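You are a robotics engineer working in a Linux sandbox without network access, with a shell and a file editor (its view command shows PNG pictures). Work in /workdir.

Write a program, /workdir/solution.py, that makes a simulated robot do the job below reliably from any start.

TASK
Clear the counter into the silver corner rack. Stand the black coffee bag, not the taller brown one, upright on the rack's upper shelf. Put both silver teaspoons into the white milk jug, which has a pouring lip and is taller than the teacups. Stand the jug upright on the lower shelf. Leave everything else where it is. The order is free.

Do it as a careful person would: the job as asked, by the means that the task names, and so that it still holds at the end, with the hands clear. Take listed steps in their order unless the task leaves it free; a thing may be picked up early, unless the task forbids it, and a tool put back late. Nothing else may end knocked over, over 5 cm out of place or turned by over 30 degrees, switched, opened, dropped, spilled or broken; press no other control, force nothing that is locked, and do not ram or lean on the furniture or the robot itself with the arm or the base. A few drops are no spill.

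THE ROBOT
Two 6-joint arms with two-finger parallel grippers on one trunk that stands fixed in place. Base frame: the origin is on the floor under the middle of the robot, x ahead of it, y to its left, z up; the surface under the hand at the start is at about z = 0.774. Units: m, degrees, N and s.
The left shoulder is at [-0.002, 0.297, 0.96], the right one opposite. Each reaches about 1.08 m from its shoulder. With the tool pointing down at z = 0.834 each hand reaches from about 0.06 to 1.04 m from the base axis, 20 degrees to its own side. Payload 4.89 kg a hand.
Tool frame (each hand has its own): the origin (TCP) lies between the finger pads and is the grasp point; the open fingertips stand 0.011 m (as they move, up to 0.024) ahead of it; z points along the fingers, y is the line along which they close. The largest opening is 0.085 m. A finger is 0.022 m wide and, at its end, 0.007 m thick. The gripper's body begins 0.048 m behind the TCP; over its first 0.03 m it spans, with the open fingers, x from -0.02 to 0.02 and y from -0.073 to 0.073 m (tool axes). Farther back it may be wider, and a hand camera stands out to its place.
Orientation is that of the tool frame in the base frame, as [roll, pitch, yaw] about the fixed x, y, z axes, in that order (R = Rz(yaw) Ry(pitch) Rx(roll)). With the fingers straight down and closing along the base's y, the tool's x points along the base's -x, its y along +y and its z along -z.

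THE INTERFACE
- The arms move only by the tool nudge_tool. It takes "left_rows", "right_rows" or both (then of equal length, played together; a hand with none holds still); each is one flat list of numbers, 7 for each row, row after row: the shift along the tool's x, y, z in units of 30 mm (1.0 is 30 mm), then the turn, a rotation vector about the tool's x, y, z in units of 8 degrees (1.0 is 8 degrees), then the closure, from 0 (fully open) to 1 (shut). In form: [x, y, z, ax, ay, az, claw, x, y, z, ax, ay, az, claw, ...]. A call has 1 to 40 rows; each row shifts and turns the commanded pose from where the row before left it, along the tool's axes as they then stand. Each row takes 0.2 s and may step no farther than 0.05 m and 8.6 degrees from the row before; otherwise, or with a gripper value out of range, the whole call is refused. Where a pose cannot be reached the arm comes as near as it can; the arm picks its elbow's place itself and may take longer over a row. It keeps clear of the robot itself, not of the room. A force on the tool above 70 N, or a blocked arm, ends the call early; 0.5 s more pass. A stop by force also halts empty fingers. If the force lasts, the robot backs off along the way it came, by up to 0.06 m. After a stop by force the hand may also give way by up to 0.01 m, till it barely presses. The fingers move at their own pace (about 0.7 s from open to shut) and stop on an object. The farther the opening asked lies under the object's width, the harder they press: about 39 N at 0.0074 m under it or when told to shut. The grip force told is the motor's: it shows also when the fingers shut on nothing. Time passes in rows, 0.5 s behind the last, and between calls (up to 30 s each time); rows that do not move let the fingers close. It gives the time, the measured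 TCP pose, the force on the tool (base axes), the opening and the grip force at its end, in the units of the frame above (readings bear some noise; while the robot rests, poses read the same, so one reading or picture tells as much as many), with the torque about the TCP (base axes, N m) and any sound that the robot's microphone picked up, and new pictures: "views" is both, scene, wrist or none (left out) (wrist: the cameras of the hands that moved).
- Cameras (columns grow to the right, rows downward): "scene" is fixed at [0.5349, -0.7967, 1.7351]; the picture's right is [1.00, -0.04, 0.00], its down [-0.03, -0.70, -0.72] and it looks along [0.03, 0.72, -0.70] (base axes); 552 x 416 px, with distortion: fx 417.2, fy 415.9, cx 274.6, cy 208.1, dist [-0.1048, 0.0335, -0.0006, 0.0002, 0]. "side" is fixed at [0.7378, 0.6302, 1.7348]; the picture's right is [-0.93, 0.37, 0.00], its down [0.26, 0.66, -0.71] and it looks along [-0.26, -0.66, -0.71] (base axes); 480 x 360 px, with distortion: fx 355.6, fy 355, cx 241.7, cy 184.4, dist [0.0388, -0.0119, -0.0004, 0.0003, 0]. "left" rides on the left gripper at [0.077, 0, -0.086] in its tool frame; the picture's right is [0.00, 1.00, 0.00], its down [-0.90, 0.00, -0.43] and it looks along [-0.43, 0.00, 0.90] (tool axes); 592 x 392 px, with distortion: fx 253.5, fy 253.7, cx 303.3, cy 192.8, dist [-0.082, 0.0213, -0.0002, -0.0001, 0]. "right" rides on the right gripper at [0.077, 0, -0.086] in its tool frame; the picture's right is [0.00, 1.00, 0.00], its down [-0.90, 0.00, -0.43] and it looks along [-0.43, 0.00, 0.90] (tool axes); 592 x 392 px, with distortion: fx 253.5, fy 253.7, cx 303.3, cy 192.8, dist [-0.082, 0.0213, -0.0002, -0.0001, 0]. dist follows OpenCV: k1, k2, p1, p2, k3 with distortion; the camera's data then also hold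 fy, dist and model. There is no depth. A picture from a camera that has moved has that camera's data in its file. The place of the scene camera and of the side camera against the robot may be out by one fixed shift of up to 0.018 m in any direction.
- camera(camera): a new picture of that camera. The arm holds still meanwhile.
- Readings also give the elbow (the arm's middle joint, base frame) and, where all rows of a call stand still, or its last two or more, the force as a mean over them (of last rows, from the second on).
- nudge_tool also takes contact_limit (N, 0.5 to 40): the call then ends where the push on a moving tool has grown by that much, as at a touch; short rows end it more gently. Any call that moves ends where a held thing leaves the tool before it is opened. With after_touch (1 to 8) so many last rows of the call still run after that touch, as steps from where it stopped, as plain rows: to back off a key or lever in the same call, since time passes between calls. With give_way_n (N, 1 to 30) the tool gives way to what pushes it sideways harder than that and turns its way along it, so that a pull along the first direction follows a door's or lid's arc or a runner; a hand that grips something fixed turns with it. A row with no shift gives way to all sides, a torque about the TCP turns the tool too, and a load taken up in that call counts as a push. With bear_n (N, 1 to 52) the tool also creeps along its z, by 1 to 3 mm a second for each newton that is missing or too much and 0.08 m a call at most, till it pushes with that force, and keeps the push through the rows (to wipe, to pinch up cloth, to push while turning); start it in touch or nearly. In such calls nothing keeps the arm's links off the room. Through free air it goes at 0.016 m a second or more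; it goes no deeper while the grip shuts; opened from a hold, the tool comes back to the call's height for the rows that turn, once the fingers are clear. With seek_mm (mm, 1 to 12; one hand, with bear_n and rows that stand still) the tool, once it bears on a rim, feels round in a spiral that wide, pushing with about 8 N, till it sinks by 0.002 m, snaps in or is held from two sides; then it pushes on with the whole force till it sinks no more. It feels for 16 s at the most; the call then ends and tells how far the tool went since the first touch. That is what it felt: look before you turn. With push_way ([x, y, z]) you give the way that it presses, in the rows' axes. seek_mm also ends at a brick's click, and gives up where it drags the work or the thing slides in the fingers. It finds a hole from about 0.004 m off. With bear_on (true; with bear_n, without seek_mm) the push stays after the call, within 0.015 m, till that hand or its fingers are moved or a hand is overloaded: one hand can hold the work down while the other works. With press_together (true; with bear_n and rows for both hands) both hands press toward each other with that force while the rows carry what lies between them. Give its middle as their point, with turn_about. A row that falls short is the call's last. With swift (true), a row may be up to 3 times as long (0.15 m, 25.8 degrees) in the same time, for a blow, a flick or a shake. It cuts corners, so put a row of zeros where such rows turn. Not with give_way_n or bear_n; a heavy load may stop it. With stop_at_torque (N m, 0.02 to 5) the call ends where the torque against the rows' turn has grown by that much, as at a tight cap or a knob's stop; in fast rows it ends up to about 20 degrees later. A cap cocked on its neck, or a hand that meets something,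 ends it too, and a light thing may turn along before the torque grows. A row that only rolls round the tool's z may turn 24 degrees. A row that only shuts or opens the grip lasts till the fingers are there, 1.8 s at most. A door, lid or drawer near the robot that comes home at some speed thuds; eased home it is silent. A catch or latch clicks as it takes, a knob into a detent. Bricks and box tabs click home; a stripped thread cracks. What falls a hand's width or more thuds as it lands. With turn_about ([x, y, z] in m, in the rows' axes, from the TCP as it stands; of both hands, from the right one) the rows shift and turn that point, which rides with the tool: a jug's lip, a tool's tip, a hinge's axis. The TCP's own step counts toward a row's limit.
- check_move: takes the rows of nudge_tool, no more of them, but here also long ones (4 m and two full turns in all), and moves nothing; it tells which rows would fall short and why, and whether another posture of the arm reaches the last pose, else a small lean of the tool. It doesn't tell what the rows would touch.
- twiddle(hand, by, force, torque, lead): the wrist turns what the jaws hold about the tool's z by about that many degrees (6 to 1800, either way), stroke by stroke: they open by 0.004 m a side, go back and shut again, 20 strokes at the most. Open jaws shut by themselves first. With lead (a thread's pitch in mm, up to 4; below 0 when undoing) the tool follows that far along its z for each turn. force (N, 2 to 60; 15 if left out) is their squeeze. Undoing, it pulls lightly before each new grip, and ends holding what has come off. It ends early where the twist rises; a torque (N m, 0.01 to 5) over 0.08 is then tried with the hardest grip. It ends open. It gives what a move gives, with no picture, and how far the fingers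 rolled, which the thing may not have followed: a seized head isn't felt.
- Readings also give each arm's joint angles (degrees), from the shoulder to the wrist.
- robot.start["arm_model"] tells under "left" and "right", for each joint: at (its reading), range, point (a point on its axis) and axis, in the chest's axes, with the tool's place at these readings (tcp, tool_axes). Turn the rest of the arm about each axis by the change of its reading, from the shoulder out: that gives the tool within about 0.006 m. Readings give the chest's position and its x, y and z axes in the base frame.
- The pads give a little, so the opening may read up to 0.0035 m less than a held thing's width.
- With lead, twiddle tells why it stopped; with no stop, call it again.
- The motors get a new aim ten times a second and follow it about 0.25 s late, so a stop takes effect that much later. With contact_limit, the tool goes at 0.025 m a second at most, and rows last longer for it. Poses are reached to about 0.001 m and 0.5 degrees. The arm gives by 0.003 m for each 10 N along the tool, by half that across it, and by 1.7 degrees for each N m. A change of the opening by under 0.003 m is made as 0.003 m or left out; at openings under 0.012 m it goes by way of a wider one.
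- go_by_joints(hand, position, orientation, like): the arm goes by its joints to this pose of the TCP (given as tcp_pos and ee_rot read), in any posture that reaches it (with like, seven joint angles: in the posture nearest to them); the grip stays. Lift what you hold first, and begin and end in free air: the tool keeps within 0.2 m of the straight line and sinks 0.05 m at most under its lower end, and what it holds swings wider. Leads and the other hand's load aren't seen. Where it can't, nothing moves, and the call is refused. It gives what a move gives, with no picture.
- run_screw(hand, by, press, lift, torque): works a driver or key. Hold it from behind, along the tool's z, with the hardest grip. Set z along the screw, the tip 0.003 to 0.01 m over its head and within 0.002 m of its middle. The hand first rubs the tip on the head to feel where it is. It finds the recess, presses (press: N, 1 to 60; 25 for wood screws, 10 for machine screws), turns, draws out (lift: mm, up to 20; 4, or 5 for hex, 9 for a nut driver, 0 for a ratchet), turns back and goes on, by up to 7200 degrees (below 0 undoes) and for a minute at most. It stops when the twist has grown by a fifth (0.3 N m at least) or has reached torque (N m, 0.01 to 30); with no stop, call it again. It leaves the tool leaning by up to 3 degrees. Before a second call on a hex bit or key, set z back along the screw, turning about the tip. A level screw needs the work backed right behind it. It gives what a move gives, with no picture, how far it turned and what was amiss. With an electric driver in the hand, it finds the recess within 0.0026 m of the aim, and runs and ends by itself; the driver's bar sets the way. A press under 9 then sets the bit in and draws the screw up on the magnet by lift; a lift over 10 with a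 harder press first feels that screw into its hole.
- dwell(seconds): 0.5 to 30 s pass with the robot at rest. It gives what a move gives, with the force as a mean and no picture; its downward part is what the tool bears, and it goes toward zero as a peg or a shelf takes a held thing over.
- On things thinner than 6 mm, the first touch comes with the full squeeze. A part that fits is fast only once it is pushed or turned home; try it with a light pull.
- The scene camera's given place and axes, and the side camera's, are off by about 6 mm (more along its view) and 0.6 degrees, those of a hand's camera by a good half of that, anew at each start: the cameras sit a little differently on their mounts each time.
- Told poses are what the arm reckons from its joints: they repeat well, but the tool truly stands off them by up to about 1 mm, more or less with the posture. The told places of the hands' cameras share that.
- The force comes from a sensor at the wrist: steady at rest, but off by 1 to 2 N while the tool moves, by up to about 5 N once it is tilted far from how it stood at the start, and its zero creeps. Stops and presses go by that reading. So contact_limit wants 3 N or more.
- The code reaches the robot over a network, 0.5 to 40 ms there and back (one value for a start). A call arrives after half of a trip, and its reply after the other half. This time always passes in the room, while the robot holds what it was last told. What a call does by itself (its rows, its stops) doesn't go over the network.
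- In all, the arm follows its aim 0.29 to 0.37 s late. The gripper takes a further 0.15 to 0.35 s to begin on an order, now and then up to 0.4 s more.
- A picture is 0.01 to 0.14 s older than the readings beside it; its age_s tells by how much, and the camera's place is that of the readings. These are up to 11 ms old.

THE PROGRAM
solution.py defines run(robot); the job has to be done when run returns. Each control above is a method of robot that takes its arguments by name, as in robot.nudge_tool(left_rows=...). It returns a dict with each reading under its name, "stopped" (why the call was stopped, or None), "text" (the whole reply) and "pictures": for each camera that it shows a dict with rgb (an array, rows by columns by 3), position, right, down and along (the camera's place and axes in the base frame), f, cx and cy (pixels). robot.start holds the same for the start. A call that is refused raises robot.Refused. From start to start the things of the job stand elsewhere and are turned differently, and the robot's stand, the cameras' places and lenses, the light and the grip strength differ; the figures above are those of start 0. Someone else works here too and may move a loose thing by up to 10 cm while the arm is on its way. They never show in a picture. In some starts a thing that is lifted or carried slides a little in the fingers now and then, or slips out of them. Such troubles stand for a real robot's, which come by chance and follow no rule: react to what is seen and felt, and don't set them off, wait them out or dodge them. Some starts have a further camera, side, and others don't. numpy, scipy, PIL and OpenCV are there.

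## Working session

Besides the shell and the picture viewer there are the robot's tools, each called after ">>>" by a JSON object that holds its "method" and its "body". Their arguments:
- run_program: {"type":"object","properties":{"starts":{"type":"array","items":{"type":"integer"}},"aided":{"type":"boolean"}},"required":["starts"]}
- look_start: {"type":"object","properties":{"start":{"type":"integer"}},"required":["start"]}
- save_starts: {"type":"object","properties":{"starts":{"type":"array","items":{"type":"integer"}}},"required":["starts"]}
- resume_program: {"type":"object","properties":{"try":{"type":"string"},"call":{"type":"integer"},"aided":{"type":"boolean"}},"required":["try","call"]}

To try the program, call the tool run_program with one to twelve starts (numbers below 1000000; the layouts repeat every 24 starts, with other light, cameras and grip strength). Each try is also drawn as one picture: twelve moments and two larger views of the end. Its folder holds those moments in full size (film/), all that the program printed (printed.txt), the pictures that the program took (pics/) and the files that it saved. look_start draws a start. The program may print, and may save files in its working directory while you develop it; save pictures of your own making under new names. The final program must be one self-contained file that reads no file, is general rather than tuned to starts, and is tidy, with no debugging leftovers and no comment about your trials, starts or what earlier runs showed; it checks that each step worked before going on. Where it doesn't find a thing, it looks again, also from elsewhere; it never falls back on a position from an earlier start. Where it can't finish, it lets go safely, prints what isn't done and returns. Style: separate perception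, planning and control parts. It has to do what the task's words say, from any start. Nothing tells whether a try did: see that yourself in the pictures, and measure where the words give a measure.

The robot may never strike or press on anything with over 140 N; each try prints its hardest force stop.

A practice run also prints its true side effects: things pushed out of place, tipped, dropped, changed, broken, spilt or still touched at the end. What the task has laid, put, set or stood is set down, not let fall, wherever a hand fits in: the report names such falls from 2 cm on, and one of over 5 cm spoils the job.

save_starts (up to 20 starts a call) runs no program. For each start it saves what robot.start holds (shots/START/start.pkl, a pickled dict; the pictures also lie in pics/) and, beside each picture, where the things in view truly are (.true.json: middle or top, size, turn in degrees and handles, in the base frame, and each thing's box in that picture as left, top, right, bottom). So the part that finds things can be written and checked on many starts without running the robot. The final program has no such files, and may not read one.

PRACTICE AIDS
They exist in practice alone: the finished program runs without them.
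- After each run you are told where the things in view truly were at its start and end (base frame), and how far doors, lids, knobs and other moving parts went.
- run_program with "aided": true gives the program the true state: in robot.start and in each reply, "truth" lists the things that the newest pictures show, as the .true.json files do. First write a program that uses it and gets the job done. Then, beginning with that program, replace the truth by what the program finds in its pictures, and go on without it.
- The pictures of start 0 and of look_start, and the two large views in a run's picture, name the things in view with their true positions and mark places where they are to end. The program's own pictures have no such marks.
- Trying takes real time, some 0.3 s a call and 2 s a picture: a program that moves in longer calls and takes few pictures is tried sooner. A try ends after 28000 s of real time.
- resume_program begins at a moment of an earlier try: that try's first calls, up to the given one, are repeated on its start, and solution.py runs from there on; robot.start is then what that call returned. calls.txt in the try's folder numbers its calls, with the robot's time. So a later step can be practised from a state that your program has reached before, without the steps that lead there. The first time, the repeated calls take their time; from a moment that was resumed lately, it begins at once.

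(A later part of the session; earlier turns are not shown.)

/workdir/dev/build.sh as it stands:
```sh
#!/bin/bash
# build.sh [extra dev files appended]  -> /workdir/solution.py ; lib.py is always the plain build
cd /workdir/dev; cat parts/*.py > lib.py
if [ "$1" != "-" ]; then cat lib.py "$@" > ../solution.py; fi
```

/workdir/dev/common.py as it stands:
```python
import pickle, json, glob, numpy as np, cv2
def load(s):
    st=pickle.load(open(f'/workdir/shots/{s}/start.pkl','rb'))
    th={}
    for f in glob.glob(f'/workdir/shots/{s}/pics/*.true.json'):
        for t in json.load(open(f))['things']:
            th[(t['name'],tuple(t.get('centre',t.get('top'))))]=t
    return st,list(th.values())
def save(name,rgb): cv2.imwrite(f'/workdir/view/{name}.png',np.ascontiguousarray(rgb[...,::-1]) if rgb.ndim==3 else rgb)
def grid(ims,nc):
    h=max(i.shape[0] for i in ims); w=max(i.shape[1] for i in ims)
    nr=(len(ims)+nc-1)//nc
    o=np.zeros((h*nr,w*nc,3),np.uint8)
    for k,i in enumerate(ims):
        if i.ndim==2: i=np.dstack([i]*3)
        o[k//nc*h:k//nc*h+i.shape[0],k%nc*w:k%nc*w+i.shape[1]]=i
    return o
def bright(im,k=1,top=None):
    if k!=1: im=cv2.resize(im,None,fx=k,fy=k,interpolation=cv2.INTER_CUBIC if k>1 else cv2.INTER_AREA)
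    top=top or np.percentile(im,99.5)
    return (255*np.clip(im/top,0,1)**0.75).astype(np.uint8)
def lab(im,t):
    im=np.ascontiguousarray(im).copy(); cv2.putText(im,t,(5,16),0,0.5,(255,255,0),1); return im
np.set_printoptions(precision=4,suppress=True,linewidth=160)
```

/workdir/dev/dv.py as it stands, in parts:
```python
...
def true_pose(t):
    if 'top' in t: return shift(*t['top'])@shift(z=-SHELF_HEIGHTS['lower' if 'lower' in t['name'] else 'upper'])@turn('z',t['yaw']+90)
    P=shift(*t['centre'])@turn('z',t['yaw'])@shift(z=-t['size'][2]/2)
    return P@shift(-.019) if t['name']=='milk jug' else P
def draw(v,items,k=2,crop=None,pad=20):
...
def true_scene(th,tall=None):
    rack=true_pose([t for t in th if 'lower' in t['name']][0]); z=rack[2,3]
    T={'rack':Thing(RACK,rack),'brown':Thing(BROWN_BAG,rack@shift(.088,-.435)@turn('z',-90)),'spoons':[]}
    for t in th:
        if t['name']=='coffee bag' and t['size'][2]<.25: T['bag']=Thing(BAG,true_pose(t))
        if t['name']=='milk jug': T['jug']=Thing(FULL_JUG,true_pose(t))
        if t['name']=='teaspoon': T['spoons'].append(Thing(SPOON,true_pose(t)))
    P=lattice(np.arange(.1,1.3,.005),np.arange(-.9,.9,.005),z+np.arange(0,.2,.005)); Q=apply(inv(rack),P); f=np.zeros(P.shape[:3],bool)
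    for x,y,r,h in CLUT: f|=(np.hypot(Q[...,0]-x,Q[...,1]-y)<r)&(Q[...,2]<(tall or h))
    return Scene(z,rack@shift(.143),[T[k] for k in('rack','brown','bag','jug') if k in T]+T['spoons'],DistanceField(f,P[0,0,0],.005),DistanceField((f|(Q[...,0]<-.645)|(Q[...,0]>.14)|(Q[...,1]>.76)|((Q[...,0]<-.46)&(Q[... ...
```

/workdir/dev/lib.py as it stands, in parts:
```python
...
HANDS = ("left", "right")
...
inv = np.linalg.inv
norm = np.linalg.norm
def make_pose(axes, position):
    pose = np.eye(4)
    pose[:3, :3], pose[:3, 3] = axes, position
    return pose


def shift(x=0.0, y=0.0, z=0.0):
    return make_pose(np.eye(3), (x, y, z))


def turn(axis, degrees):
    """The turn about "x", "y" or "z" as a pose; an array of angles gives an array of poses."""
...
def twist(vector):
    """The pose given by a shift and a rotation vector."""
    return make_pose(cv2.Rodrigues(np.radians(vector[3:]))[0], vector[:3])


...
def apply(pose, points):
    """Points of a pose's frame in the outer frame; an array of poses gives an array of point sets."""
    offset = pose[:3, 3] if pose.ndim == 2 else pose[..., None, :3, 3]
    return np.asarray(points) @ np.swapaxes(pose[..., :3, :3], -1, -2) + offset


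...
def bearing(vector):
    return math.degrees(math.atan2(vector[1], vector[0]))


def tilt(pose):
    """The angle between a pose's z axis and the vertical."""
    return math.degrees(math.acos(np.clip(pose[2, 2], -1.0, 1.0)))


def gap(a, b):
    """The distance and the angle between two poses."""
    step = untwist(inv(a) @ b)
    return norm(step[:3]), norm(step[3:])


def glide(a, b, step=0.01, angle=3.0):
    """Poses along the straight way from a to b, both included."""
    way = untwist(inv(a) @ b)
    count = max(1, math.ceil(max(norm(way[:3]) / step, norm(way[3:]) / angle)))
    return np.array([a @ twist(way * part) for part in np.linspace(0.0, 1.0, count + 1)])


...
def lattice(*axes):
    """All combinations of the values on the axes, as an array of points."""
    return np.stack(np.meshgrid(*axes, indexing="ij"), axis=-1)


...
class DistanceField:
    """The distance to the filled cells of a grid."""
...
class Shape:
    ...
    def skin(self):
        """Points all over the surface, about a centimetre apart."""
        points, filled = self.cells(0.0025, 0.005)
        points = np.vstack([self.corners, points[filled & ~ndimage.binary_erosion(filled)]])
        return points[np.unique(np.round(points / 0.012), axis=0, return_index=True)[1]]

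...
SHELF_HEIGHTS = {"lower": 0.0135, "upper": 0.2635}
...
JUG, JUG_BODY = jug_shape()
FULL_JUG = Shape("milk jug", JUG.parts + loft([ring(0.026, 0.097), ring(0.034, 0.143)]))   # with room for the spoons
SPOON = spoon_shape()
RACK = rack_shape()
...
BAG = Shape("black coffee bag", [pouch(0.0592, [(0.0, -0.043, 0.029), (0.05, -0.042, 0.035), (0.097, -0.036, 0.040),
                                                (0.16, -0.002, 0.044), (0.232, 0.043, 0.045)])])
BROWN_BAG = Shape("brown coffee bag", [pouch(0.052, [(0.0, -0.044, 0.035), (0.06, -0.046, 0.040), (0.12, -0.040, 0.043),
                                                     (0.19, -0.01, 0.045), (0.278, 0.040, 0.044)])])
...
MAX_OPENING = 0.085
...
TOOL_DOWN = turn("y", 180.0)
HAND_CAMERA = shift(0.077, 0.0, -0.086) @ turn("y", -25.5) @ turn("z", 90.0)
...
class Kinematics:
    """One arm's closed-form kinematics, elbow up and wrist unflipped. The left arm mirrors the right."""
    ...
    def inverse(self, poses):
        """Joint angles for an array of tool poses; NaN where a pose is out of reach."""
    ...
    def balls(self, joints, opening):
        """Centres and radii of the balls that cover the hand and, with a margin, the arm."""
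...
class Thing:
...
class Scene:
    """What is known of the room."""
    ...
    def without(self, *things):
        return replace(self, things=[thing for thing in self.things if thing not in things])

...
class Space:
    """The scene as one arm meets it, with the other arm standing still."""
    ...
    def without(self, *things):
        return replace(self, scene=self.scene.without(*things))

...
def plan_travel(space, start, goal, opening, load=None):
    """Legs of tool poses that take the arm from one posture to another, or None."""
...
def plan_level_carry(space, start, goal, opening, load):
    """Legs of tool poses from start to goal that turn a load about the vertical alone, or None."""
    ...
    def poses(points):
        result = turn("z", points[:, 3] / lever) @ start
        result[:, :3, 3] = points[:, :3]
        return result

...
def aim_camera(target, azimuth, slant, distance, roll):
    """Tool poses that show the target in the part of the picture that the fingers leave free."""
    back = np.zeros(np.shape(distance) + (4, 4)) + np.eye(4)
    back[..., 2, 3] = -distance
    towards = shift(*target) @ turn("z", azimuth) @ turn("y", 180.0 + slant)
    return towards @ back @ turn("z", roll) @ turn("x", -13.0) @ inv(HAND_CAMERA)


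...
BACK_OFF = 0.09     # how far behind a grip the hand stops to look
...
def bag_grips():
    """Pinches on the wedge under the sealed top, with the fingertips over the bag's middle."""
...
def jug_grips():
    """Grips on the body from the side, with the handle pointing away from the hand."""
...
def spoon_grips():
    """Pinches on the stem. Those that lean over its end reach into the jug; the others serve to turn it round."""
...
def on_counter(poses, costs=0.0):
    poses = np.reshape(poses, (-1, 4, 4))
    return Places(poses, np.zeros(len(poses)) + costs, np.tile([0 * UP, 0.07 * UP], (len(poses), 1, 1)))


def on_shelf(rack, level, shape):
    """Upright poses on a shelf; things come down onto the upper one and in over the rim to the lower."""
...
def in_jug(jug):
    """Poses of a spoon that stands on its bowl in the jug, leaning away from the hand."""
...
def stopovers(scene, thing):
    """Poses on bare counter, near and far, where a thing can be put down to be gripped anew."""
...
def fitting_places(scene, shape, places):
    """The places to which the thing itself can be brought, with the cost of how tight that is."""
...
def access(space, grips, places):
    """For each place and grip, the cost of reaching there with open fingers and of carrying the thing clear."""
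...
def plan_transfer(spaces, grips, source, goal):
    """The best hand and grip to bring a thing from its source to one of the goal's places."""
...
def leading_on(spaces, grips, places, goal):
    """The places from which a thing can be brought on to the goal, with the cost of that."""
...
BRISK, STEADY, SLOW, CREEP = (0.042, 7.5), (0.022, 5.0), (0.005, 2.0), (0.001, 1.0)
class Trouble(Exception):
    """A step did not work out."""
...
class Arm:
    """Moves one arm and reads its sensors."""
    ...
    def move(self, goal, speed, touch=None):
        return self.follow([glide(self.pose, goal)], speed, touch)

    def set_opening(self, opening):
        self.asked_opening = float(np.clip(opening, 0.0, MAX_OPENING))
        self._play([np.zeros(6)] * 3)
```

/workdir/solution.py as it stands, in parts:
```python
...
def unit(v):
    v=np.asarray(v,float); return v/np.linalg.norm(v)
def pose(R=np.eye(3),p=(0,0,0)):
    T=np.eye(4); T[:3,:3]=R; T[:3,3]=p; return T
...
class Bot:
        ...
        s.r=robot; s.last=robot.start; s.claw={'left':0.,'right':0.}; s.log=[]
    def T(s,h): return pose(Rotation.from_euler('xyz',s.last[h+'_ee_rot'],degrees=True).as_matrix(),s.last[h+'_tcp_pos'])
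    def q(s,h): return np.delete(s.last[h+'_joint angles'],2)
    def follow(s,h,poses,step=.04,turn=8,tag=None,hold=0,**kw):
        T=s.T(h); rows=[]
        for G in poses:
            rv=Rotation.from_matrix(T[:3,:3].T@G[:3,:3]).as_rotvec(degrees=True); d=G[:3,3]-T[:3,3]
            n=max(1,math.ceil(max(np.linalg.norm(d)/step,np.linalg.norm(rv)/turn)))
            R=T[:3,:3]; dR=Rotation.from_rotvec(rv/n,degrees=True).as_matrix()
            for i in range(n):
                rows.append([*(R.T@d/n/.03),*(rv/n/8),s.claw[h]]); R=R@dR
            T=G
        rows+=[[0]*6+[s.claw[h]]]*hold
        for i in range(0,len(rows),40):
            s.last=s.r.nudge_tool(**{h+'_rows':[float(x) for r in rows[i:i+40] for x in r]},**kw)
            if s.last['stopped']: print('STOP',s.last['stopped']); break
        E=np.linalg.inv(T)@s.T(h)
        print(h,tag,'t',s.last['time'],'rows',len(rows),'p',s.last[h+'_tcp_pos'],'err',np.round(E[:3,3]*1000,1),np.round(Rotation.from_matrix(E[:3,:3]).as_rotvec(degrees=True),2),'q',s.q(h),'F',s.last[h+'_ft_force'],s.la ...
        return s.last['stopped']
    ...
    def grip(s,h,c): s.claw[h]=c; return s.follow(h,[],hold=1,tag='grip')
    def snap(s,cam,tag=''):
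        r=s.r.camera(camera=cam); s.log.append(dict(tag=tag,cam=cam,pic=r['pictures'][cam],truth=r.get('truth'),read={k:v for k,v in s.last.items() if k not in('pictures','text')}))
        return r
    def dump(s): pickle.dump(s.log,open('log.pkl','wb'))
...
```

```bash
cd /workdir/dev; export OMP_NUM_THREADS=1 OPENBLAS_NUM_THREADS=1
cat > aid1.py <<'E'

import pickle, traceback
np.set_printoptions(precision=4,suppress=True,linewidth=200)
CLUT=[(-.24,-.16,.08,.021),(-.28,-.35,.08,.021),(-.27,-.57,.08,.021),(-.30,.28,.055,.03),(-.27,.42,.045,.046),(-.25,.6,.11,.025),(0,.3,.1,.062),(.03,.46,.05,.08)]
def true_pose(t):
    if 'top' in t: return shift(*t['top'])@shift(z=-SHELF_HEIGHTS['lower' if 'lower' in t['name'] else 'upper'])@turn('z',t['yaw']+90)
    P=shift(*t['centre'])@turn('z',t['yaw'])@shift(z=-t['size'][2]/2)
    return P@shift(-.019) if t['name']=='milk jug' else P
def look_from(eye,target):
    d=np.subtract(eye,target)
    return min((aim_camera(target,bearing(d),math.degrees(math.acos(unit(d)[2])),np.array(norm(d)),r) for r in (0,90,180,270)),key=lambda T:T[0,0])
class Dev:
    def __init__(s,robot):
        s.robot=robot; s.arms={h:Arm(robot,h) for h in HANDS}; s.scene=Scene(); s.log=[]
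    def snap(s,cam,tag):
        r=s.robot.camera(camera=cam)
        s.log.append(dict(tag=tag,cam=cam,pic=r['pictures'][cam],truth=r.get('truth'),arms={h:(a.pose,a.joints,a.opening) for h,a in s.arms.items()}))
        return r.get('truth')
    def say(s,a,tag,stop=None):
        r=a.reading; h=a.hand
        print(f"  {r['time']:.1f} {h} {tag} p",r[h+'_tcp_pos'],'F',r[h+'_ft_force'],r[h+'_torque'],'open',a.opening,r[h+'_grip_force'],stop or '',[l for l in r['text'].split('\n') if 'sound' in l or 'heard' in l] or '')
    def space(s,h,parked=False):
        o=s.arms['left' if h=='right' else 'right']
        return Space(s.scene,s.arms[h].kinematics,o.kinematics.balls(s.home(o) if parked else o.joints,MAX_OPENING))
    def home(s,a): return a.kinematics.inverse(shift(.37,-.57*a.kinematics.mirror[1,1],1.3)@TOOL_DOWN)
    def travel(s,a,q,load=None,speed=BRISK):
        legs=plan_travel(s.space(a.hand),a.joints,q,a.asked_opening,load)
        if legs is None: raise Trouble('no path')
        stop=a.follow(legs,speed)
        if stop or np.abs(a.joints-q).max()>2: s.say(a,f'TRAVEL OFF {a.joints-q}',stop)
    def truth_of(s,thing,tr,near):
        c=[t for t in tr if t['name']==thing.shape.name.replace('black ','') and t['size'][2]<.25]
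        return min(c,key=lambda t:norm(t['centre']-near)) if c else None
    def inhand(s,a,thing,grip,tag,cam=None):
        P=a.pose@inv(grip); c=apply(P,(.019 if 'jug' in thing.shape.name else 0,0,{'t':.007,'b':.116,'m':.05}[thing.shape.name[0]]))
        t=s.truth_of(thing,s.snap(cam or a.hand,tag+' '+thing.shape.name),c); s.log[-1]['expect']=P
        if t: print('     ',tag,'off mm',np.round((t['centre']-c)*1000),'yaw',t['yaw'],round(bearing(P[:3,0])),'tilt',t['tilt'],round(tilt(P)),t['foot_top_z'])
        return t
    def survey(s):
        tr=list(s.robot.start['truth'])
        for h in HANDS: s.log.append(dict(tag='start',cam=h,pic=s.robot.start['pictures'][h],truth=tr,arms={h:(a.pose,a.joints,a.opening) for h,a in s.arms.items()}))
        s.travel(s.arms['right'],s.home(s.arms['right'])); s.snap('right','survey')
        for h,a in s.arms.items():
            m=np.array([1,-a.kinematics.mirror[1,1],1])
            for eye,tg in [((.62,.42,1.38),(.8,.42,.77)),((.66,.16,1.36),(.42,.16,.77)),((.36,.12,1.3),(.85,.0,.8))]:
                s.travel(a,a.kinematics.inverse(look_from(eye*m,tg*m))); s.snap(h,'survey')
            s.travel(a,s.home(a))
            if h=='left': s.snap(h,'survey')
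        tr=s.snap('scene','survey')
        if 'side' in s.robot.start['pictures']: tr=tr+s.snap('side','survey')
        th=list({(t['name'],tuple(t.get('centre',t.get('top')))):t for t in tr}.values())
        rack=true_pose([t for t in th if 'lower' in t['name']][0]); z=rack[2,3]
        T={'rack':Thing(RACK,rack),'brown':Thing(BROWN_BAG,rack@shift(.088,-.435)@turn('z',-90)),'spoons':[]}
        for t in s.robot.start['truth']:
            if t['name']=='coffee bag' and t['size'][2]<.25: T['bag']=Thing(BAG,true_pose(t))
            if t['name']=='milk jug': T['jug']=Thing(JUG,true_pose(t))
            if t['name']=='teaspoon': T['spoons'].append(Thing(SPOON,true_pose(t)))
        P=lattice(np.arange(.1,1.3,.005),np.arange(-.9,.9,.005),z+np.arange(0,.2,.005)); Q=apply(inv(rack),P); f=np.zeros(P.shape[:3],bool)
        for x,y,r,h in CLUT: f|=(np.hypot(Q[...,0]-x,Q[...,1]-y)<r)&(Q[...,2]<h)
        s.scene=Scene(z,rack@shift(.143),[T[k] for k in('rack','brown','bag','jug')]+T['spoons'],DistanceField(f,P[0,0,0],.005),DistanceField((f|(Q[...,0]<-.645)|(Q[...,0]>.14)|(Q[...,1]>.76)|((Q[...,0]<-.46)&(Q[...,1]<-.44)))[:,:,:1],P[0,0,0],.005))
        s.T=T
    def bring(s,thing,grips,goal_of):
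        for attempt in range(4):
            s.scene=s.scene.without(thing); goal=goal_of()
            sp={h:s.space(h,True) for h in HANDS}; src=on_counter(thing.pose)
            p=plan_transfer(sp,grips,src,goal)
            if p.cost>10:
                v=plan_transfer(sp,grips,src,leading_on(sp,grips,stopovers(s.scene,thing),goal))
                if v.cost+4<p.cost: p=v
            print(thing.shape.name,'plan',p.hand,p.cost,'final' if p.goal is goal else 'via')
            s.scene.things.append(thing)
            if p.hand is None: return
            a=s.arms[p.hand]; o=s.arms['left' if p.hand=='right' else 'right']; K=a.kinematics
            if np.abs(o.joints-s.home(o)).max()>3: s.travel(o,s.home(o))
            a.asked_opening=grips.opening
            s.travel(a,K.inverse(thing.pose@p.grip@shift(z=-BACK_OFF))); s.say(a,'pre')
            t=s.truth_of(thing,s.snap(a.hand,'pre '+thing.shape.name),thing.middle) or s.truth_of(thing,s.snap('scene','lost'),thing.middle)
            g=gap(thing.pose,true_pose(t)); thing.pose=true_pose(t)
            if g[0]>.01 or g[1]>5: print('   MOVED',g); continue
            G=thing.pose@p.grip
            st=a.move(G@shift(z=-.012),STEADY)
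            if thing.shape is SPOON:
                a.move(shift(z=.005)@G,SLOW); a.set_opening(.016)
                st=a.move(shift(z=-.005)@G,CREEP,3); s.say(a,f'touch dz {a.pose[2,3]-G[2,3]:.4f}',st)
                a.move(shift(z=.001)@a.pose,CREEP); s.say(a,'eased')
            else: st=a.move(G,SLOW,5); s.say(a,'at',st)
            a.set_opening(0); s.say(a,'shut'); grip=inv(thing.pose)@a.pose; s.inhand(a,thing,grip,'shut')
            s.scene=s.scene.without(thing)
            st=a.move(shift(z=.07)@a.pose,(.012,3)); s.say(a,'lifted',st); t=s.inhand(a,thing,grip,'lifted')
            def lost(st):
                if a.opening<.002 or st:
                    a.set_opening(grips.opening); tr=s.snap('scene','lost'); t=s.truth_of(thing,tr,a.pose[:3,3]); print('   LOST',t)
                    thing.pose=true_pose(t); s.scene.things.append(thing); return True
            if lost(st): continue
            c=access(s.space(a.hand),replace(grips,poses=p.grip[None]),p.goal)[:,0]; i=c.argmin(); G=p.goal.poses[i]@grip; way=[shift(*w)@G for w in p.goal.ways[i][::-1]]
            load=apply(inv(grip),thing.shape.skin[::1 if thing.shape is SPOON else 3])
            if thing.shape is SPOON: legs=plan_travel(s.space(a.hand),a.joints,K.inverse(way[0]),.008,load)
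            else: legs=plan_level_carry(s.space(a.hand),a.pose,way[0],grips.width,load)
            if legs is None: raise Trouble('no carry')
            st=a.follow(legs,STEADY); s.say(a,f'carried {len(legs)}',st); s.inhand(a,thing,grip,'carried')
            if lost(st): continue
            s.snap('scene','carried')
            way[-1]=shift(z=.012)@G
            st=a.follow([glide(x,y) for x,y in zip(way,way[1:])],SLOW,5); s.say(a,'over',st)
            st=a.move(shift(z=-.012)@G,CREEP,3); s.say(a,f'down dz {a.pose[2,3]-G[2,3]:.4f}',st); s.inhand(a,thing,grip,'down')
            a.set_opening(grips.opening); s.say(a,'open')
            st=a.move(a.pose@shift(z=-BACK_OFF),(.012,3)); t=s.inhand(a,thing,grip@shift(z=-BACK_OFF),'left')
            if p.goal is goal and thing.shape is SPOON: return
            thing.pose=true_pose(t); s.scene.things.append(thing)
            if p.goal is goal: return
def run(robot):
    d=Dev(robot)
    try:
        d.survey(); T=d.T
        d.bring(T['bag'],bag_grips(),lambda:fitting_places(d.scene,BAG,on_shelf(T['rack'].pose,'upper',BAG)))
        def injug():
            t=d.truth_of(T['jug'],d.snap('scene','jug'),T['jug'].middle)
            if t: print('  jug moved',gap(T['jug'].pose,true_pose(t))); T['jug'].pose=true_pose(t)
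            return in_jug(T['jug'].pose)
        for sp in T['spoons']: d.bring(sp,spoon_grips(),injug)
        T['jug'].shape=FULL_JUG
        d.bring(T['jug'],jug_grips(),lambda:fitting_places(d.scene,FULL_JUG,on_shelf(T['rack'].pose,'lower',JUG)))
        for a in d.arms.values(): d.travel(a,d.home(a))
        d.snap('scene','end')
    except Exception: print(traceback.format_exc())
    finally: pickle.dump(d.log,open('log.pkl','wb'))
E
./build.sh aid1.py
cat > fake.py <<'E'
"""kinematic stand-in for quick syntax/logic checks"""
import sys,importlib.util
from dv import *
class Fake:
    class Refused(Exception): pass
    def __init__(s,n):
        s.start,s.th=load(n); s.start['truth']=s.th; s.r=dict(s.start); s.r['stopped']=None
        s.K={h:Kinematics(h,s.start['arm_model'][h],shift(*s.start['chest position'])) for h in HANDS}
        s.T={h:make_pose(Rotation.from_euler('xyz',s.start[h+'_ee_rot'],degrees=True).as_matrix(),s.start[h+'_tcp_pos']) for h in HANDS}
    def camera(s,camera): return dict(pictures=s.start['pictures'],truth=s.th)
    def nudge_tool(s,**k):
        for h in HANDS:
            if h+'_rows' not in k: continue
            for r in np.reshape(k[h+'_rows'],(-1,7)):
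                assert norm(r[:3])*.03<=.05 and norm(r[3:6])*8<=8.6,r
                s.T[h]=s.T[h]@twist(np.r_[r[:3]*.03,r[3:6]*8]); s.r['time']+=.2
            s.r[h+'_tcp_pos']=s.T[h][:3,3].round(4).tolist(); s.r[h+'_ee_rot']=Rotation.from_matrix(s.T[h][:3,:3]).as_euler('xyz',degrees=True)
            s.r[h+'_joint angles']=np.insert(s.K[h].inverse(s.T[h]),2,0); s.r[h+'_opening']=max(.008,.085*(1-r[6]))
        return dict(s.r)
if __name__=='__main__':
    sp=importlib.util.spec_from_file_location('sol','/workdir/solution.py'); m=importlib.util.module_from_spec(sp); sys.modules['sol']=m; sp.loader.exec_module(m)
    import os; os.chdir('/tmp'); m.run(Fake(int(sys.argv[1])))
E
time python fake.py 3 | cut -c1-130 | head -60
```

```text
Traceback (most recent call last):
  File "/workdir/solution.py", line 1214, in run
    d.survey(); T=d.T
    ~~~~~~~~^^
  File "/workdir/solution.py", line 1146, in survey
    s.travel(a,a.kinematics.inverse(look_from(eye*m,tg*m))); s.snap(h,'survey')
    ~~~~~~~~^^^^^^^^^^^^^^^^^^^^^^^^^^^^^^^^^^^^^^^^^^^^^^^
  File "/workdir/solution.py", line 1128, in travel
    if legs is None: raise Trouble('no path')
                     ^^^^^^^^^^^^^^^^^^^^^^^^
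sol.Trouble: no path

real	0m0.703s
user	0m0.518s
sys	0m0.111s
```

```bash
cd /workdir/dev; export OMP_NUM_THREADS=1 OPENBLAS_NUM_THREADS=1
python - <<'E'
from dv import *
st,th=load(3); K=Kinematics('left',st['arm_model']['left'],shift(*st['chest position']))
print(K.inverse(shift(.37,.57,1.3)@TOOL_DOWN))
for eye,tg in [((.62,.42,1.38),(.8,.42,.77)),((.66,.16,1.36),(.42,.16,.77)),((.56,.18,1.3),(.45,.18,.77)),((.36,.12,1.3),(.85,.0,.8))]:
    d=np.subtract(eye,tg)
    for r in (0,90,180,270):
        T=aim_camera(tg,bearing(d),math.degrees(math.acos(unit(d)[2])),np.array(norm(d)),r); print(eye,r,(T@HAND_CAMERA)[:3,3],T[:3,3],K.inverse(T))
E
```

```text
[-48.7248 -18.0678  81.0776  63.0097  90.     -48.7248]
(0.62, 0.42, 1.38) 0 [0.62 0.42 1.38] [0.6485 0.3634 1.2835] [ -2.7819   5.4932  70.0679  92.5727 101.6992 -92.7247]
(0.62, 0.42, 1.38) 90 [0.62 0.42 1.38] [0.5942 0.42   1.2675] [-18.7535 -11.0421  92.8723 109.4665  81.05   163.4521]
(0.62, 0.42, 1.38) 180 [0.62 0.42 1.38] [0.6485 0.4766 1.2835] [-26.3715   5.5799  67.957   82.7222  71.5396  63.3115]
(0.62, 0.42, 1.38) 270 [0.62 0.42 1.38] [0.7027 0.42   1.2995] [-12.369   22.8635  39.3809  66.0937  89.1566 -12.3407]
(0.66, 0.16, 1.36) 0 [0.66 0.16 1.36] [0.6221 0.2166 1.2668] [ 1.484  32.3119 26.4062 36.8947 76.9445 91.4111]
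(0.66, 0.16, 1.36) 90 [0.66 0.16 1.36] [0.6745 0.16   1.2455] [nan nan nan nan nan nan]
(0.66, 0.16, 1.36) 180 [0.66 0.16 1.36] [0.6221 0.1034 1.2668] [nan nan nan nan nan nan]
(0.66, 0.16, 1.36) 270 [0.66 0.16 1.36] [0.5697 0.16   1.2881] [  12.5573   20.6098   41.2014   52.402    87.9145 -167.6143]
(0.56, 0.18, 1.3) 0 [0.56 0.18 1.3 ] [0.5396 0.2366 1.2015] [-0.3351  5.8751 73.7787 67.8561 77.5683 89.664 ]
(0.56, 0.18, 1.3) 90 [0.56 0.18 1.3 ] [0.5949 0.18   1.19  ] [ 9.3169 27.9146 44.9331 48.906  86.1911  8.5091]
(0.56, 0.18, 1.3) 180 [0.56 0.18 1.3 ] [0.5396 0.1234 1.2015] [ 21.2353  19.603   55.7816  59.9836  97.4629 -69.0428]
(0.56, 0.18, 1.3) 270 [0.56 0.18 1.3 ] [0.4842 0.18   1.213 ] [  13.6174   -2.7101   82.566    80.609    90.1824 -166.3838]
(0.36, 0.12, 1.3) 0 [0.36 0.12 1.3 ] [0.416  0.0481 1.2292] [ 46.281   -9.6186 105.461  130.115  123.7301 -62.9326]
(0.36, 0.12, 1.3) 90 [0.36 0.12 1.3 ] [0.3907 0.1125 1.189 ] [  35.4867  -24.1553  130.8253  162.4913  108.2449 -167.9977]
(0.36, 0.12, 1.3) 180 [0.36 0.12 1.3 ] [0.4429 0.1579 1.2292] [  8.6994 -29.262  120.0234 135.1019  73.9324  86.2944]
(0.36, 0.12, 1.3) 270 [0.36 0.12 1.3 ] [0.4681 0.0935 1.2693] [ 27.2139 -12.1222  95.6398 115.552   97.2313  11.3746]
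```

```bash
cd /workdir/dev; export OMP_NUM_THREADS=1 OPENBLAS_NUM_THREADS=1
python - <<'E'
p='aid1.py'; s=open(p).read()
a=s.index("            m=np.array([1,-a"); b=s.index("            s.travel(a,s.home(a))\n            if h")
s=s[:a]+'''            M=a.kinematics.mirror
            for x,y,z,yaw,lean in [(.68,-.40,1.24,0,28),(.56,-.18,1.18,20,4),(.46,-.08,1.22,25,40)]:
                s.travel(a,a.kinematics.inverse(M@shift(x,y,z)@turn('z',yaw)@turn('y',-lean)@TOOL_DOWN@M)); s.snap(h,'survey')
'''+s[b:]
open(p,'w').write(s)
E
./build.sh aid1.py; time python fake.py 3 | cut -c1-130 | head -60
```

```text
black coffee bag plan right 0.8302288648781068 final
  26.0 right pre p [0.7308, -0.3662, 1.0479] F [0.0, 0.0, 0.0] [0.0, 0.0, 0.0] open 0.06 0.0  
  28.0 right at p [0.7822, -0.3982, 0.9813] F [0.0, 0.0, 0.0] [0.0, 0.0, 0.0] open 0.06 0.0  
  28.6 right shut p [0.7822, -0.3982, 0.9813] F [0.0, 0.0, 0.0] [0.0, 0.0, 0.0] open 0.008 0.0  
      shut off mm [ 0. -0.  0.] yaw 131.0 131 tilt 0 0 [0.772, 1.004]
  30.4 right lifted p [0.7822, -0.3982, 1.0513] F [0.0, 0.0, 0.0] [0.0, 0.0, 0.0] open 0.008 0.0  
      lifted off mm [  0.  -0. -70.] yaw 131.0 131 tilt 0 0 [0.772, 1.004]
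  37.4 right carried 5 p [0.863, -0.1518, 1.3113] F [0.0, 0.0, 0.0] [0.0, 0.0, 0.0] open 0.008 0.0  
      carried off mm [ -69. -264. -330.] yaw 131.0 161 tilt 0 0 [0.772, 1.004]
  39.6 right over p [0.863, -0.1519, 1.2573] F [0.0, 0.0, 0.0] [0.0, 0.0, 0.0] open 0.008 0.0  
  44.6 right down dz -0.0120 p [0.863, -0.1518, 1.2333] F [0.0, 0.0, 0.0] [0.0, 0.0, 0.0] open 0.008 0.0  
      down off mm [ -69. -264. -252.] yaw 131.0 161 tilt 0 0 [0.772, 1.004]
  45.2 right open p [0.863, -0.1518, 1.2333] F [0.0, 0.0, 0.0] [0.0, 0.0, 0.0] open 0.06 0.0  
      left off mm [ -69. -264. -252.] yaw 131.0 161 tilt 0 0 [0.772, 1.004]
  jug moved (np.float64(1.1123893155135927e-16), np.float64(4.7127681994330576e-17))
teaspoon plan right 5.027015960795057 final
  54.2 right pre p [0.5228, -0.0953, 0.8729] F [0.0, 0.0, 0.0] [0.0, 0.0, 0.0] open 0.026000000000000002 0.0  
  59.0 right touch dz -0.0050 p [0.4777, -0.0702, 0.7942] F [0.0, 0.0, 0.0] [0.0, 0.0, 0.0] open 0.016 0.0  
  59.6 right eased p [0.4777, -0.0702, 0.7952] F [0.0, 0.0, 0.0] [0.0, 0.0, 0.0] open 0.016 0.0  
  60.2 right shut p [0.4777, -0.0702, 0.7952] F [0.0, 0.0, 0.0] [0.0, 0.0, 0.0] open 0.008 0.0  
      shut off mm [ 0. -0.  0.] yaw 151.0 151 tilt 0 0 [0.772, 0.786]
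  62.0 right lifted p [0.4777, -0.0702, 0.8652] F [0.0, 0.0, 0.0] [0.0, 0.0, 0.0] open 0.008 0.0  
      lifted off mm [  0.  -0. -70.] yaw 151.0 151 tilt 0 0 [0.772, 0.786]
  68.6 right carried 2 p [0.6395, -0.0129, 1.0189] F [0.0, 0.0, 0.0] [0.0, 0.0, 0.0] open 0.008 0.0  
      carried off mm [-206.  -46. -189.] yaw 151.0 -94 tilt 0 86 [0.772, 0.786]
  72.8 right over p [0.6395, -0.0129, 0.9159] F [0.0, 0.0, 0.0] [0.0, 0.0, 0.0] open 0.008 0.0  
  77.8 right down dz -0.0120 p [0.6396, -0.0128, 0.8919] F [0.0, 0.0, 0.0] [0.0, 0.0, 0.0] open 0.008 0.0  
      down off mm [-207.  -46.  -62.] yaw 151.0 -94 tilt 0 86 [0.772, 0.786]
  78.4 right open p [0.6396, -0.0128, 0.8919] F [0.0, 0.0, 0.0] [0.0, 0.0, 0.0] open 0.026000000000000002 0.0  
      left off mm [-206.  -46.  -62.] yaw 151.0 -94 tilt 0 86 [0.772, 0.786]
  jug moved (np.float64(1.1123893155135927e-16), np.float64(4.7127681994330576e-17))
teaspoon plan left 5.027015960795057 final
  90.0 left pre p [0.3065, 0.0444, 0.8729] F [0.0, 0.0, 0.0] [0.0, 0.0, 0.0] open 0.026000000000000002 0.0  
  94.6 left touch dz -0.0050 p [0.3566, 0.0569, 0.7942] F [0.0, 0.0, 0.0] [0.0, 0.0, 0.0] open 0.016 0.0  
  95.2 left eased p [0.3566, 0.0569, 0.7952] F [0.0, 0.0, 0.0] [0.0, 0.0, 0.0] open 0.016 0.0  
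  95.8 left shut p [0.3566, 0.0569, 0.7952] F [0.0, 0.0, 0.0] [0.0, 0.0, 0.0] open 0.008 0.0  
      shut off mm [-0.  0.  0.] yaw 14.0 14 tilt 0 0 [0.772, 0.786]
  97.6 left lifted p [0.3566, 0.0569, 0.8652] F [0.0, 0.0, 0.0] [0.0, 0.0, 0.0] open 0.008 0.0  
      lifted off mm [ -0.   0. -70.] yaw 14.0 14 tilt 0 0 [0.772, 0.786]
  104.0 left carried 3 p [0.6479, 0.0058, 1.0189] F [0.0, 0.0, 0.0] [0.0, 0.0, 0.0] open 0.008 0.0  
      carried off mm [-205.  -43. -189.] yaw 151.0 46 tilt 0 86 [0.772, 0.786]
  108.2 left over p [0.6479, 0.0057, 0.9158] F [0.0, 0.0, 0.0] [0.0, 0.0, 0.0] open 0.008 0.0  
  113.0 left down dz -0.0119 p [0.6479, 0.0058, 0.8919] F [0.0, 0.0, 0.0] [0.0, 0.0, 0.0] open 0.008 0.0  
      down off mm [-205.  -43.  -62.] yaw 151.0 46 tilt 0 86 [0.772, 0.786]
  113.6 left open p [0.6479, 0.0058, 0.8919] F [0.0, 0.0, 0.0] [0.0, 0.0, 0.0] open 0.026000000000000002 0.0  
      left off mm [-205.  -43.  -62.] yaw 151.0 46 tilt 0 86 [0.772, 0.786]
milk jug plan left 5.376148254654878 final
  116.8 left pre p [0.6839, 0.0626, 0.881] F [0.0, 0.0, 0.0] [0.0, 0.0, 0.0] open 0.085 0.0  
  118.8 left at p [0.6403, -0.002, 0.836] F [0.0, 0.0, 0.0] [0.0, 0.0, 0.0] open 0.085 0.0  
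  119.4 left shut p [0.6403, -0.002, 0.836] F [0.0, 0.0, 0.0] [0.0, 0.0, 0.0] open 0.008 0.0  
      shut off mm [0. 0. 0.] yaw -94.0 -94 tilt 0 0 [0.772, 0.872]
  121.2 left lifted p [0.6403, -0.002, 0.906] F [0.0, 0.0, 0.0] [0.0, 0.0, 0.0] open 0.008 0.0  
      lifted off mm [  0.   0. -70.] yaw -94.0 -94 tilt 0 0 [0.772, 0.872]
  127.6 left carried 2 p [0.6767, -0.1866, 0.916] F [0.0, 0.0, 0.0] [0.0, 0.0, 0.0] open 0.008 0.0  
      carried off mm [-52. 153. -80.] yaw -94.0 41 tilt 0 0 [0.772, 0.872]
  137.6 left over p [0.8541, -0.1186, 0.862] F [0.0, 0.0, 0.0] [0.0, 0.0, 0.0] open 0.008 0.0  
  142.6 left down dz -0.0120 p [0.8541, -0.1185, 0.838] F [0.0, 0.0, 0.0] [0.0, 0.0, 0.0] open 0.008 0.0  
      down off mm [-229.   85.   -2.] yaw -94.0 41 tilt 0 0 [0.772, 0.872]
  143.2 left open p [0.8541, -0.1185, 0.838] F [0.0, 0.0, 0.0] [0.0, 0.0, 0.0] open 0.085 0.0  
      left off mm [-229.   85.   -2.] yaw -94.0 41 tilt 0 0 [0.772, 0.872]
real	0m9.683s
user	0m8.568s
sys	0m0.890s
```

>>> {"method": "run_program", "body": {"starts": [0,3,4], "aided": true}}

```text
start 0: the program ran to its end; ended at 42 s after 25 calls; force stops 0; side effects: coffee bag black is still touched; picture: runs/004_start0/film.png
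truly, at the start (base frame, m): coffee bag middle [0.8, -0.383, 0.89], turned 26.0 degrees; corner rack upper shelf top [0.852, -0.065, 1.038], turned -91.0 degrees; teaspoon middle [0.349, 0.082, 0.781], turned 30.0 degrees; milk jug middle [0.519, -0.068, 0.824], turned -165.0 degrees; teaspoon middle [0.297, 0.253, 0.781], turned -74.0 degrees; corner rack lower shelf top [0.852, -0.065, 0.788], turned -91.0 degrees
truly, at the end (base frame, m): coffee bag middle [0.794, -0.369, 0.891]; corner rack upper shelf top [0.852, -0.065, 1.038], turned -91.0 degrees; teaspoon middle [0.349, 0.082, 0.781], turned 30.0 degrees; milk jug middle [0.519, -0.068, 0.824], turned -165.0 degrees; teaspoon middle [0.297, 0.253, 0.781], turned -74.0 degrees; corner rack lower shelf top [0.852, -0.065, 0.788], turned -91.0 degrees; coffee bag middle [0.932, -0.502, 0.913], turned -91.0 degrees; saucer middle [0.607, -0.225, 0.785], turned -91.0 degrees; saucer middle [0.563, -0.412, 0.785], turned -51.0 degrees; corner rack middle [0.829, -0.087, 0.95], turned -91.0 degrees; saucer middle [0.57, -0.626, 0.785], turned -11.0 degrees
black coffee bag plan right 0.7255491456876662 final
  36.1 right pre p [0.7235, -0.3554, 1.0614] F [-1.2, 0.4, -0.8] [-0.06, -0.2, -0.03] open 0.0604 0.1  
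  39.4 right at p [0.7724, -0.3542, 0.9859] F [-0.9, 0.9, -0.4] [-0.15, -0.13, -0.04] open 0.0604 0.1  
  41.7 right shut p [0.7724, -0.3543, 0.9852] F [-0.5, 0.7, -0.5] [-0.13, -0.01, -0.09] open 0.0008 32.7  
Traceback (most recent call last):
  File "solution.py", line 1215, in run
    d.bring(T['bag'],bag_grips(),lambda:fitting_places(d.scene,BAG,on_shelf(T['rack'].pose,'upper',BAG)))
    ~~~~~~~^^^^^^^^^^^^^^^^^^^^^^^^^^^^^^^^^^^^^^^^^^^^^^^^^^^^^^^^^^^^^^^^^^^^^^^^^^^^^^^^^^^^^^^^^^^^^^
  File "solution.py", line 1187, in bring
    a.set_opening(0); s.say(a,'shut'); grip=inv(thing.pose)@a.pose; s.inhand(a,thing,grip,'shut')
                                                                    ~~~~~~~~^^^^^^^^^^^^^^^^^^^^^
  File "solution.py", line 1136, in inhand
    t=s.truth_of(thing,s.snap(cam or a.hand,tag+' '+thing.shape.name),c); s.log[-1]['expect']=P
  File "solution.py", line 1132, in truth_of
    c=[t for t in tr if t['name']==thing.shape.name.replace('black ','') and t['size'][2]<.25]
                                                                             ~^^^^^^^^
KeyError: 'size'

start 3: the program ran to its end; ended at 41 s after 25 calls; force stops 0; side effects: coffee bag black is still touched; picture: runs/004_start3/film.png
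truly, at the start (base frame, m): coffee bag middle [0.821, -0.385, 0.888], turned 131.0 degrees; corner rack upper shelf top [0.89, -0.121, 1.036], turned -94.0 degrees; teaspoon middle [0.434, -0.046, 0.779], turned 151.0 degrees; milk jug middle [0.639, -0.021, 0.822], turned -94.0 degrees; teaspoon middle [0.405, 0.069, 0.779], turned 14.0 degrees; corner rack lower shelf top [0.89, -0.121, 0.786], turned -94.0 degrees
truly, at the end (base frame, m): coffee bag middle [0.812, -0.396, 0.886]; corner rack upper shelf top [0.89, -0.121, 1.036], turned -94.0 degrees; teaspoon middle [0.434, -0.046, 0.779], turned 151.0 degrees; milk jug middle [0.639, -0.021, 0.822], turned -94.0 degrees; teaspoon middle [0.405, 0.069, 0.779], turned 14.0 degrees; corner rack lower shelf top [0.89, -0.121, 0.786], turned -94.0 degrees; coffee bag middle [0.941, -0.562, 0.911], turned -94.0 degrees; saucer middle [0.635, -0.264, 0.783], turned -94.0 degrees; saucer middle [0.578, -0.448, 0.783], turned -54.0 degrees; corner rack middle [0.866, -0.141, 0.948], turned -94.0 degrees; saucer middle [0.572, -0.662, 0.783], turned -14.0 degrees
black coffee bag plan right 0.8302288648781068 final
  35.8 right pre p [0.7317, -0.3677, 1.0474] F [0.2, 1.1, -2.4] [-0.19, -0.24, -0.12] open 0.0605 0.0  
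  39.1 right at p [0.7822, -0.3983, 0.9812] F [-0.6, 1.5, -2.1] [-0.23, -0.27, -0.1] open 0.0599 0.0  
  41.2 right shut p [0.7821, -0.3984, 0.9813] F [-0.1, 1.3, -1.2] [-0.2, -0.14, -0.17] open 0.0016 23.2  
Traceback (most recent call last):
  File "solution.py", line 1215, in run
    d.bring(T['bag'],bag_grips(),lambda:fitting_places(d.scene,BAG,on_shelf(T['rack'].pose,'upper',BAG)))
    ~~~~~~~^^^^^^^^^^^^^^^^^^^^^^^^^^^^^^^^^^^^^^^^^^^^^^^^^^^^^^^^^^^^^^^^^^^^^^^^^^^^^^^^^^^^^^^^^^^^^^
  File "solution.py", line 1187, in bring
    a.set_opening(0); s.say(a,'shut'); grip=inv(thing.pose)@a.pose; s.inhand(a,thing,grip,'shut')
                                                                    ~~~~~~~~^^^^^^^^^^^^^^^^^^^^^
  File "solution.py", line 1136, in inhand
    t=s.truth_of(thing,s.snap(cam or a.hand,tag+' '+thing.shape.name),c); s.log[-1]['expect']=P
  File "solution.py", line 1132, in truth_of
    c=[t for t in tr if t['name']==thing.shape.name.replace('black ','') and t['size'][2]<.25]
                                                                             ~^^^^^^^^
KeyError: 'size'

start 4: the program ran to its end; ended at 40 s after 25 calls; force stops 0; side effects: coffee bag black is still touched; picture: runs/004_start4/film.png
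truly, at the start (base frame, m): coffee bag middle [0.856, -0.315, 0.884], turned -179.0 degrees; corner rack upper shelf top [0.861, -0.055, 1.032], turned -93.0 degrees; teaspoon middle [0.327, -0.291, 0.775], turned -127.0 degrees; milk jug middle [0.483, -0.058, 0.818], turned 88.0 degrees; teaspoon middle [0.413, 0.117, 0.775], turned -40.0 degrees; corner rack lower shelf top [0.861, -0.055, 0.782], turned -93.0 degrees
truly, at the end (base frame, m): coffee bag middle [0.858, -0.33, 0.884]; corner rack upper shelf top [0.861, -0.055, 1.032], turned -93.0 degrees; teaspoon middle [0.327, -0.291, 0.775], turned -127.0 degrees; milk jug middle [0.483, -0.058, 0.818], turned 88.0 degrees; teaspoon middle [0.413, 0.117, 0.775], turned -40.0 degrees; corner rack lower shelf top [0.861, -0.055, 0.782], turned -93.0 degrees; coffee bag middle [0.922, -0.495, 0.907], turned -93.0 degrees; corner rack middle [0.837, -0.076, 0.944], turned -93.0 degrees; saucer middle [0.609, -0.203, 0.779], turned -93.0 degrees; saucer middle [0.557, -0.389, 0.779], turned -53.0 degrees; saucer middle [0.555, -0.603, 0.779], turned -13.0 degrees
black coffee bag plan right 0.8342501391624376 final
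  35.0 right pre p [0.7821, -0.372, 1.042] F [1.3, -1.1, 1.4] [0.04, 0.24, 0.13] open 0.0604 0.2  
  38.4 right at p [0.8412, -0.3535, 0.9776] F [1.2, -0.8, 2.3] [-0.02, 0.33, 0.11] open 0.06 0.0  
  40.3 right shut p [0.8412, -0.3536, 0.9775] F [1.2, -0.7, 1.9] [-0.02, 0.33, 0.1] open 0.0012 16.8  
Traceback (most recent call last):
  File "solution.py", line 1215, in run
    d.bring(T['bag'],bag_grips(),lambda:fitting_places(d.scene,BAG,on_shelf(T['rack'].pose,'upper',BAG)))
    ~~~~~~~^^^^^^^^^^^^^^^^^^^^^^^^^^^^^^^^^^^^^^^^^^^^^^^^^^^^^^^^^^^^^^^^^^^^^^^^^^^^^^^^^^^^^^^^^^^^^^
  File "solution.py", line 1187, in bring
    a.set_opening(0); s.say(a,'shut'); grip=inv(thing.pose)@a.pose; s.inhand(a,thing,grip,'shut')
                                                                    ~~~~~~~~^^^^^^^^^^^^^^^^^^^^^
  File "solution.py", line 1136, in inhand
    t=s.truth_of(thing,s.snap(cam or a.hand,tag+' '+thing.shape.name),c); s.log[-1]['expect']=P
  File "solution.py", line 1132, in truth_of
    c=[t for t in tr if t['name']==thing.shape.name.replace('black ','') and t['size'][2]<.25]
                                                                             ~^^^^^^^^
KeyError: 'size'
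```

```bash
cd /workdir/dev; export OMP_NUM_THREADS=1 OPENBLAS_NUM_THREADS=1; cat >> dv.py <<'E'
def log(run): return pickle.load(open(glob.glob(f'/workdir/runs/{run}/log.pkl')[0],'rb'))
E
python - <<'E'
from dv import *
ims=[]
for s in (0,3,4):
    L=log(f'004_start{s}')
    print([t for t in L[-1]['truth'] if t['name']=='coffee bag'])
    ims+=[bright(L[-2]['pic']['rgb']),bright(L[-1]['pic']['rgb']),cv2.resize(cv2.imread(sorted(glob.glob(f'../runs/004_start{s}/film/*'))[-1])[...,::-1],(592,392))]
save('a',grid(ims,3))
E
```

```text
[{'name': 'coffee bag', 'centre': [0.794, -0.369, 0.891], 'corners': [[0.871, -0.395, 0.775], [0.834, -0.316, 0.925], [0.731, -0.372, 0.892], [0.767, -0.447, 0.775]], 'top_z': 1.009}, {'name': 'coffee bag', 'centre': [0.932, -0.502, 0.913], 'size': [0.106, 0.095, 0.278], 'yaw': -91.0, 'tilt': 0, 'foot_top_z': [0.774, 1.052]}]
[{'name': 'coffee bag', 'centre': [0.812, -0.396, 0.886], 'corners': [[0.892, -0.402, 0.773], [0.816, -0.313, 0.773], [0.753, -0.369, 0.905], [0.83, -0.458, 0.936]], 'top_z': 1.004}, {'name': 'coffee bag', 'centre': [0.941, -0.562, 0.911], 'size': [0.106, 0.095, 0.278], 'yaw': -94.0, 'tilt': 0, 'foot_top_z': [0.772, 1.05]}]
[{'name': 'coffee bag', 'centre': [0.858, -0.33, 0.884], 'corners': [[0.917, -0.357, 0.918], [0.914, -0.272, 0.769], [0.797, -0.274, 0.769], [0.801, -0.359, 0.902]], 'top_z': 1.001}, {'name': 'coffee bag', 'centre': [0.922, -0.495, 0.907], 'size': [0.106, 0.095, 0.278], 'yaw': -93.0, 'tilt': 0, 'foot_top_z': [0.768, 1.046]}]
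```

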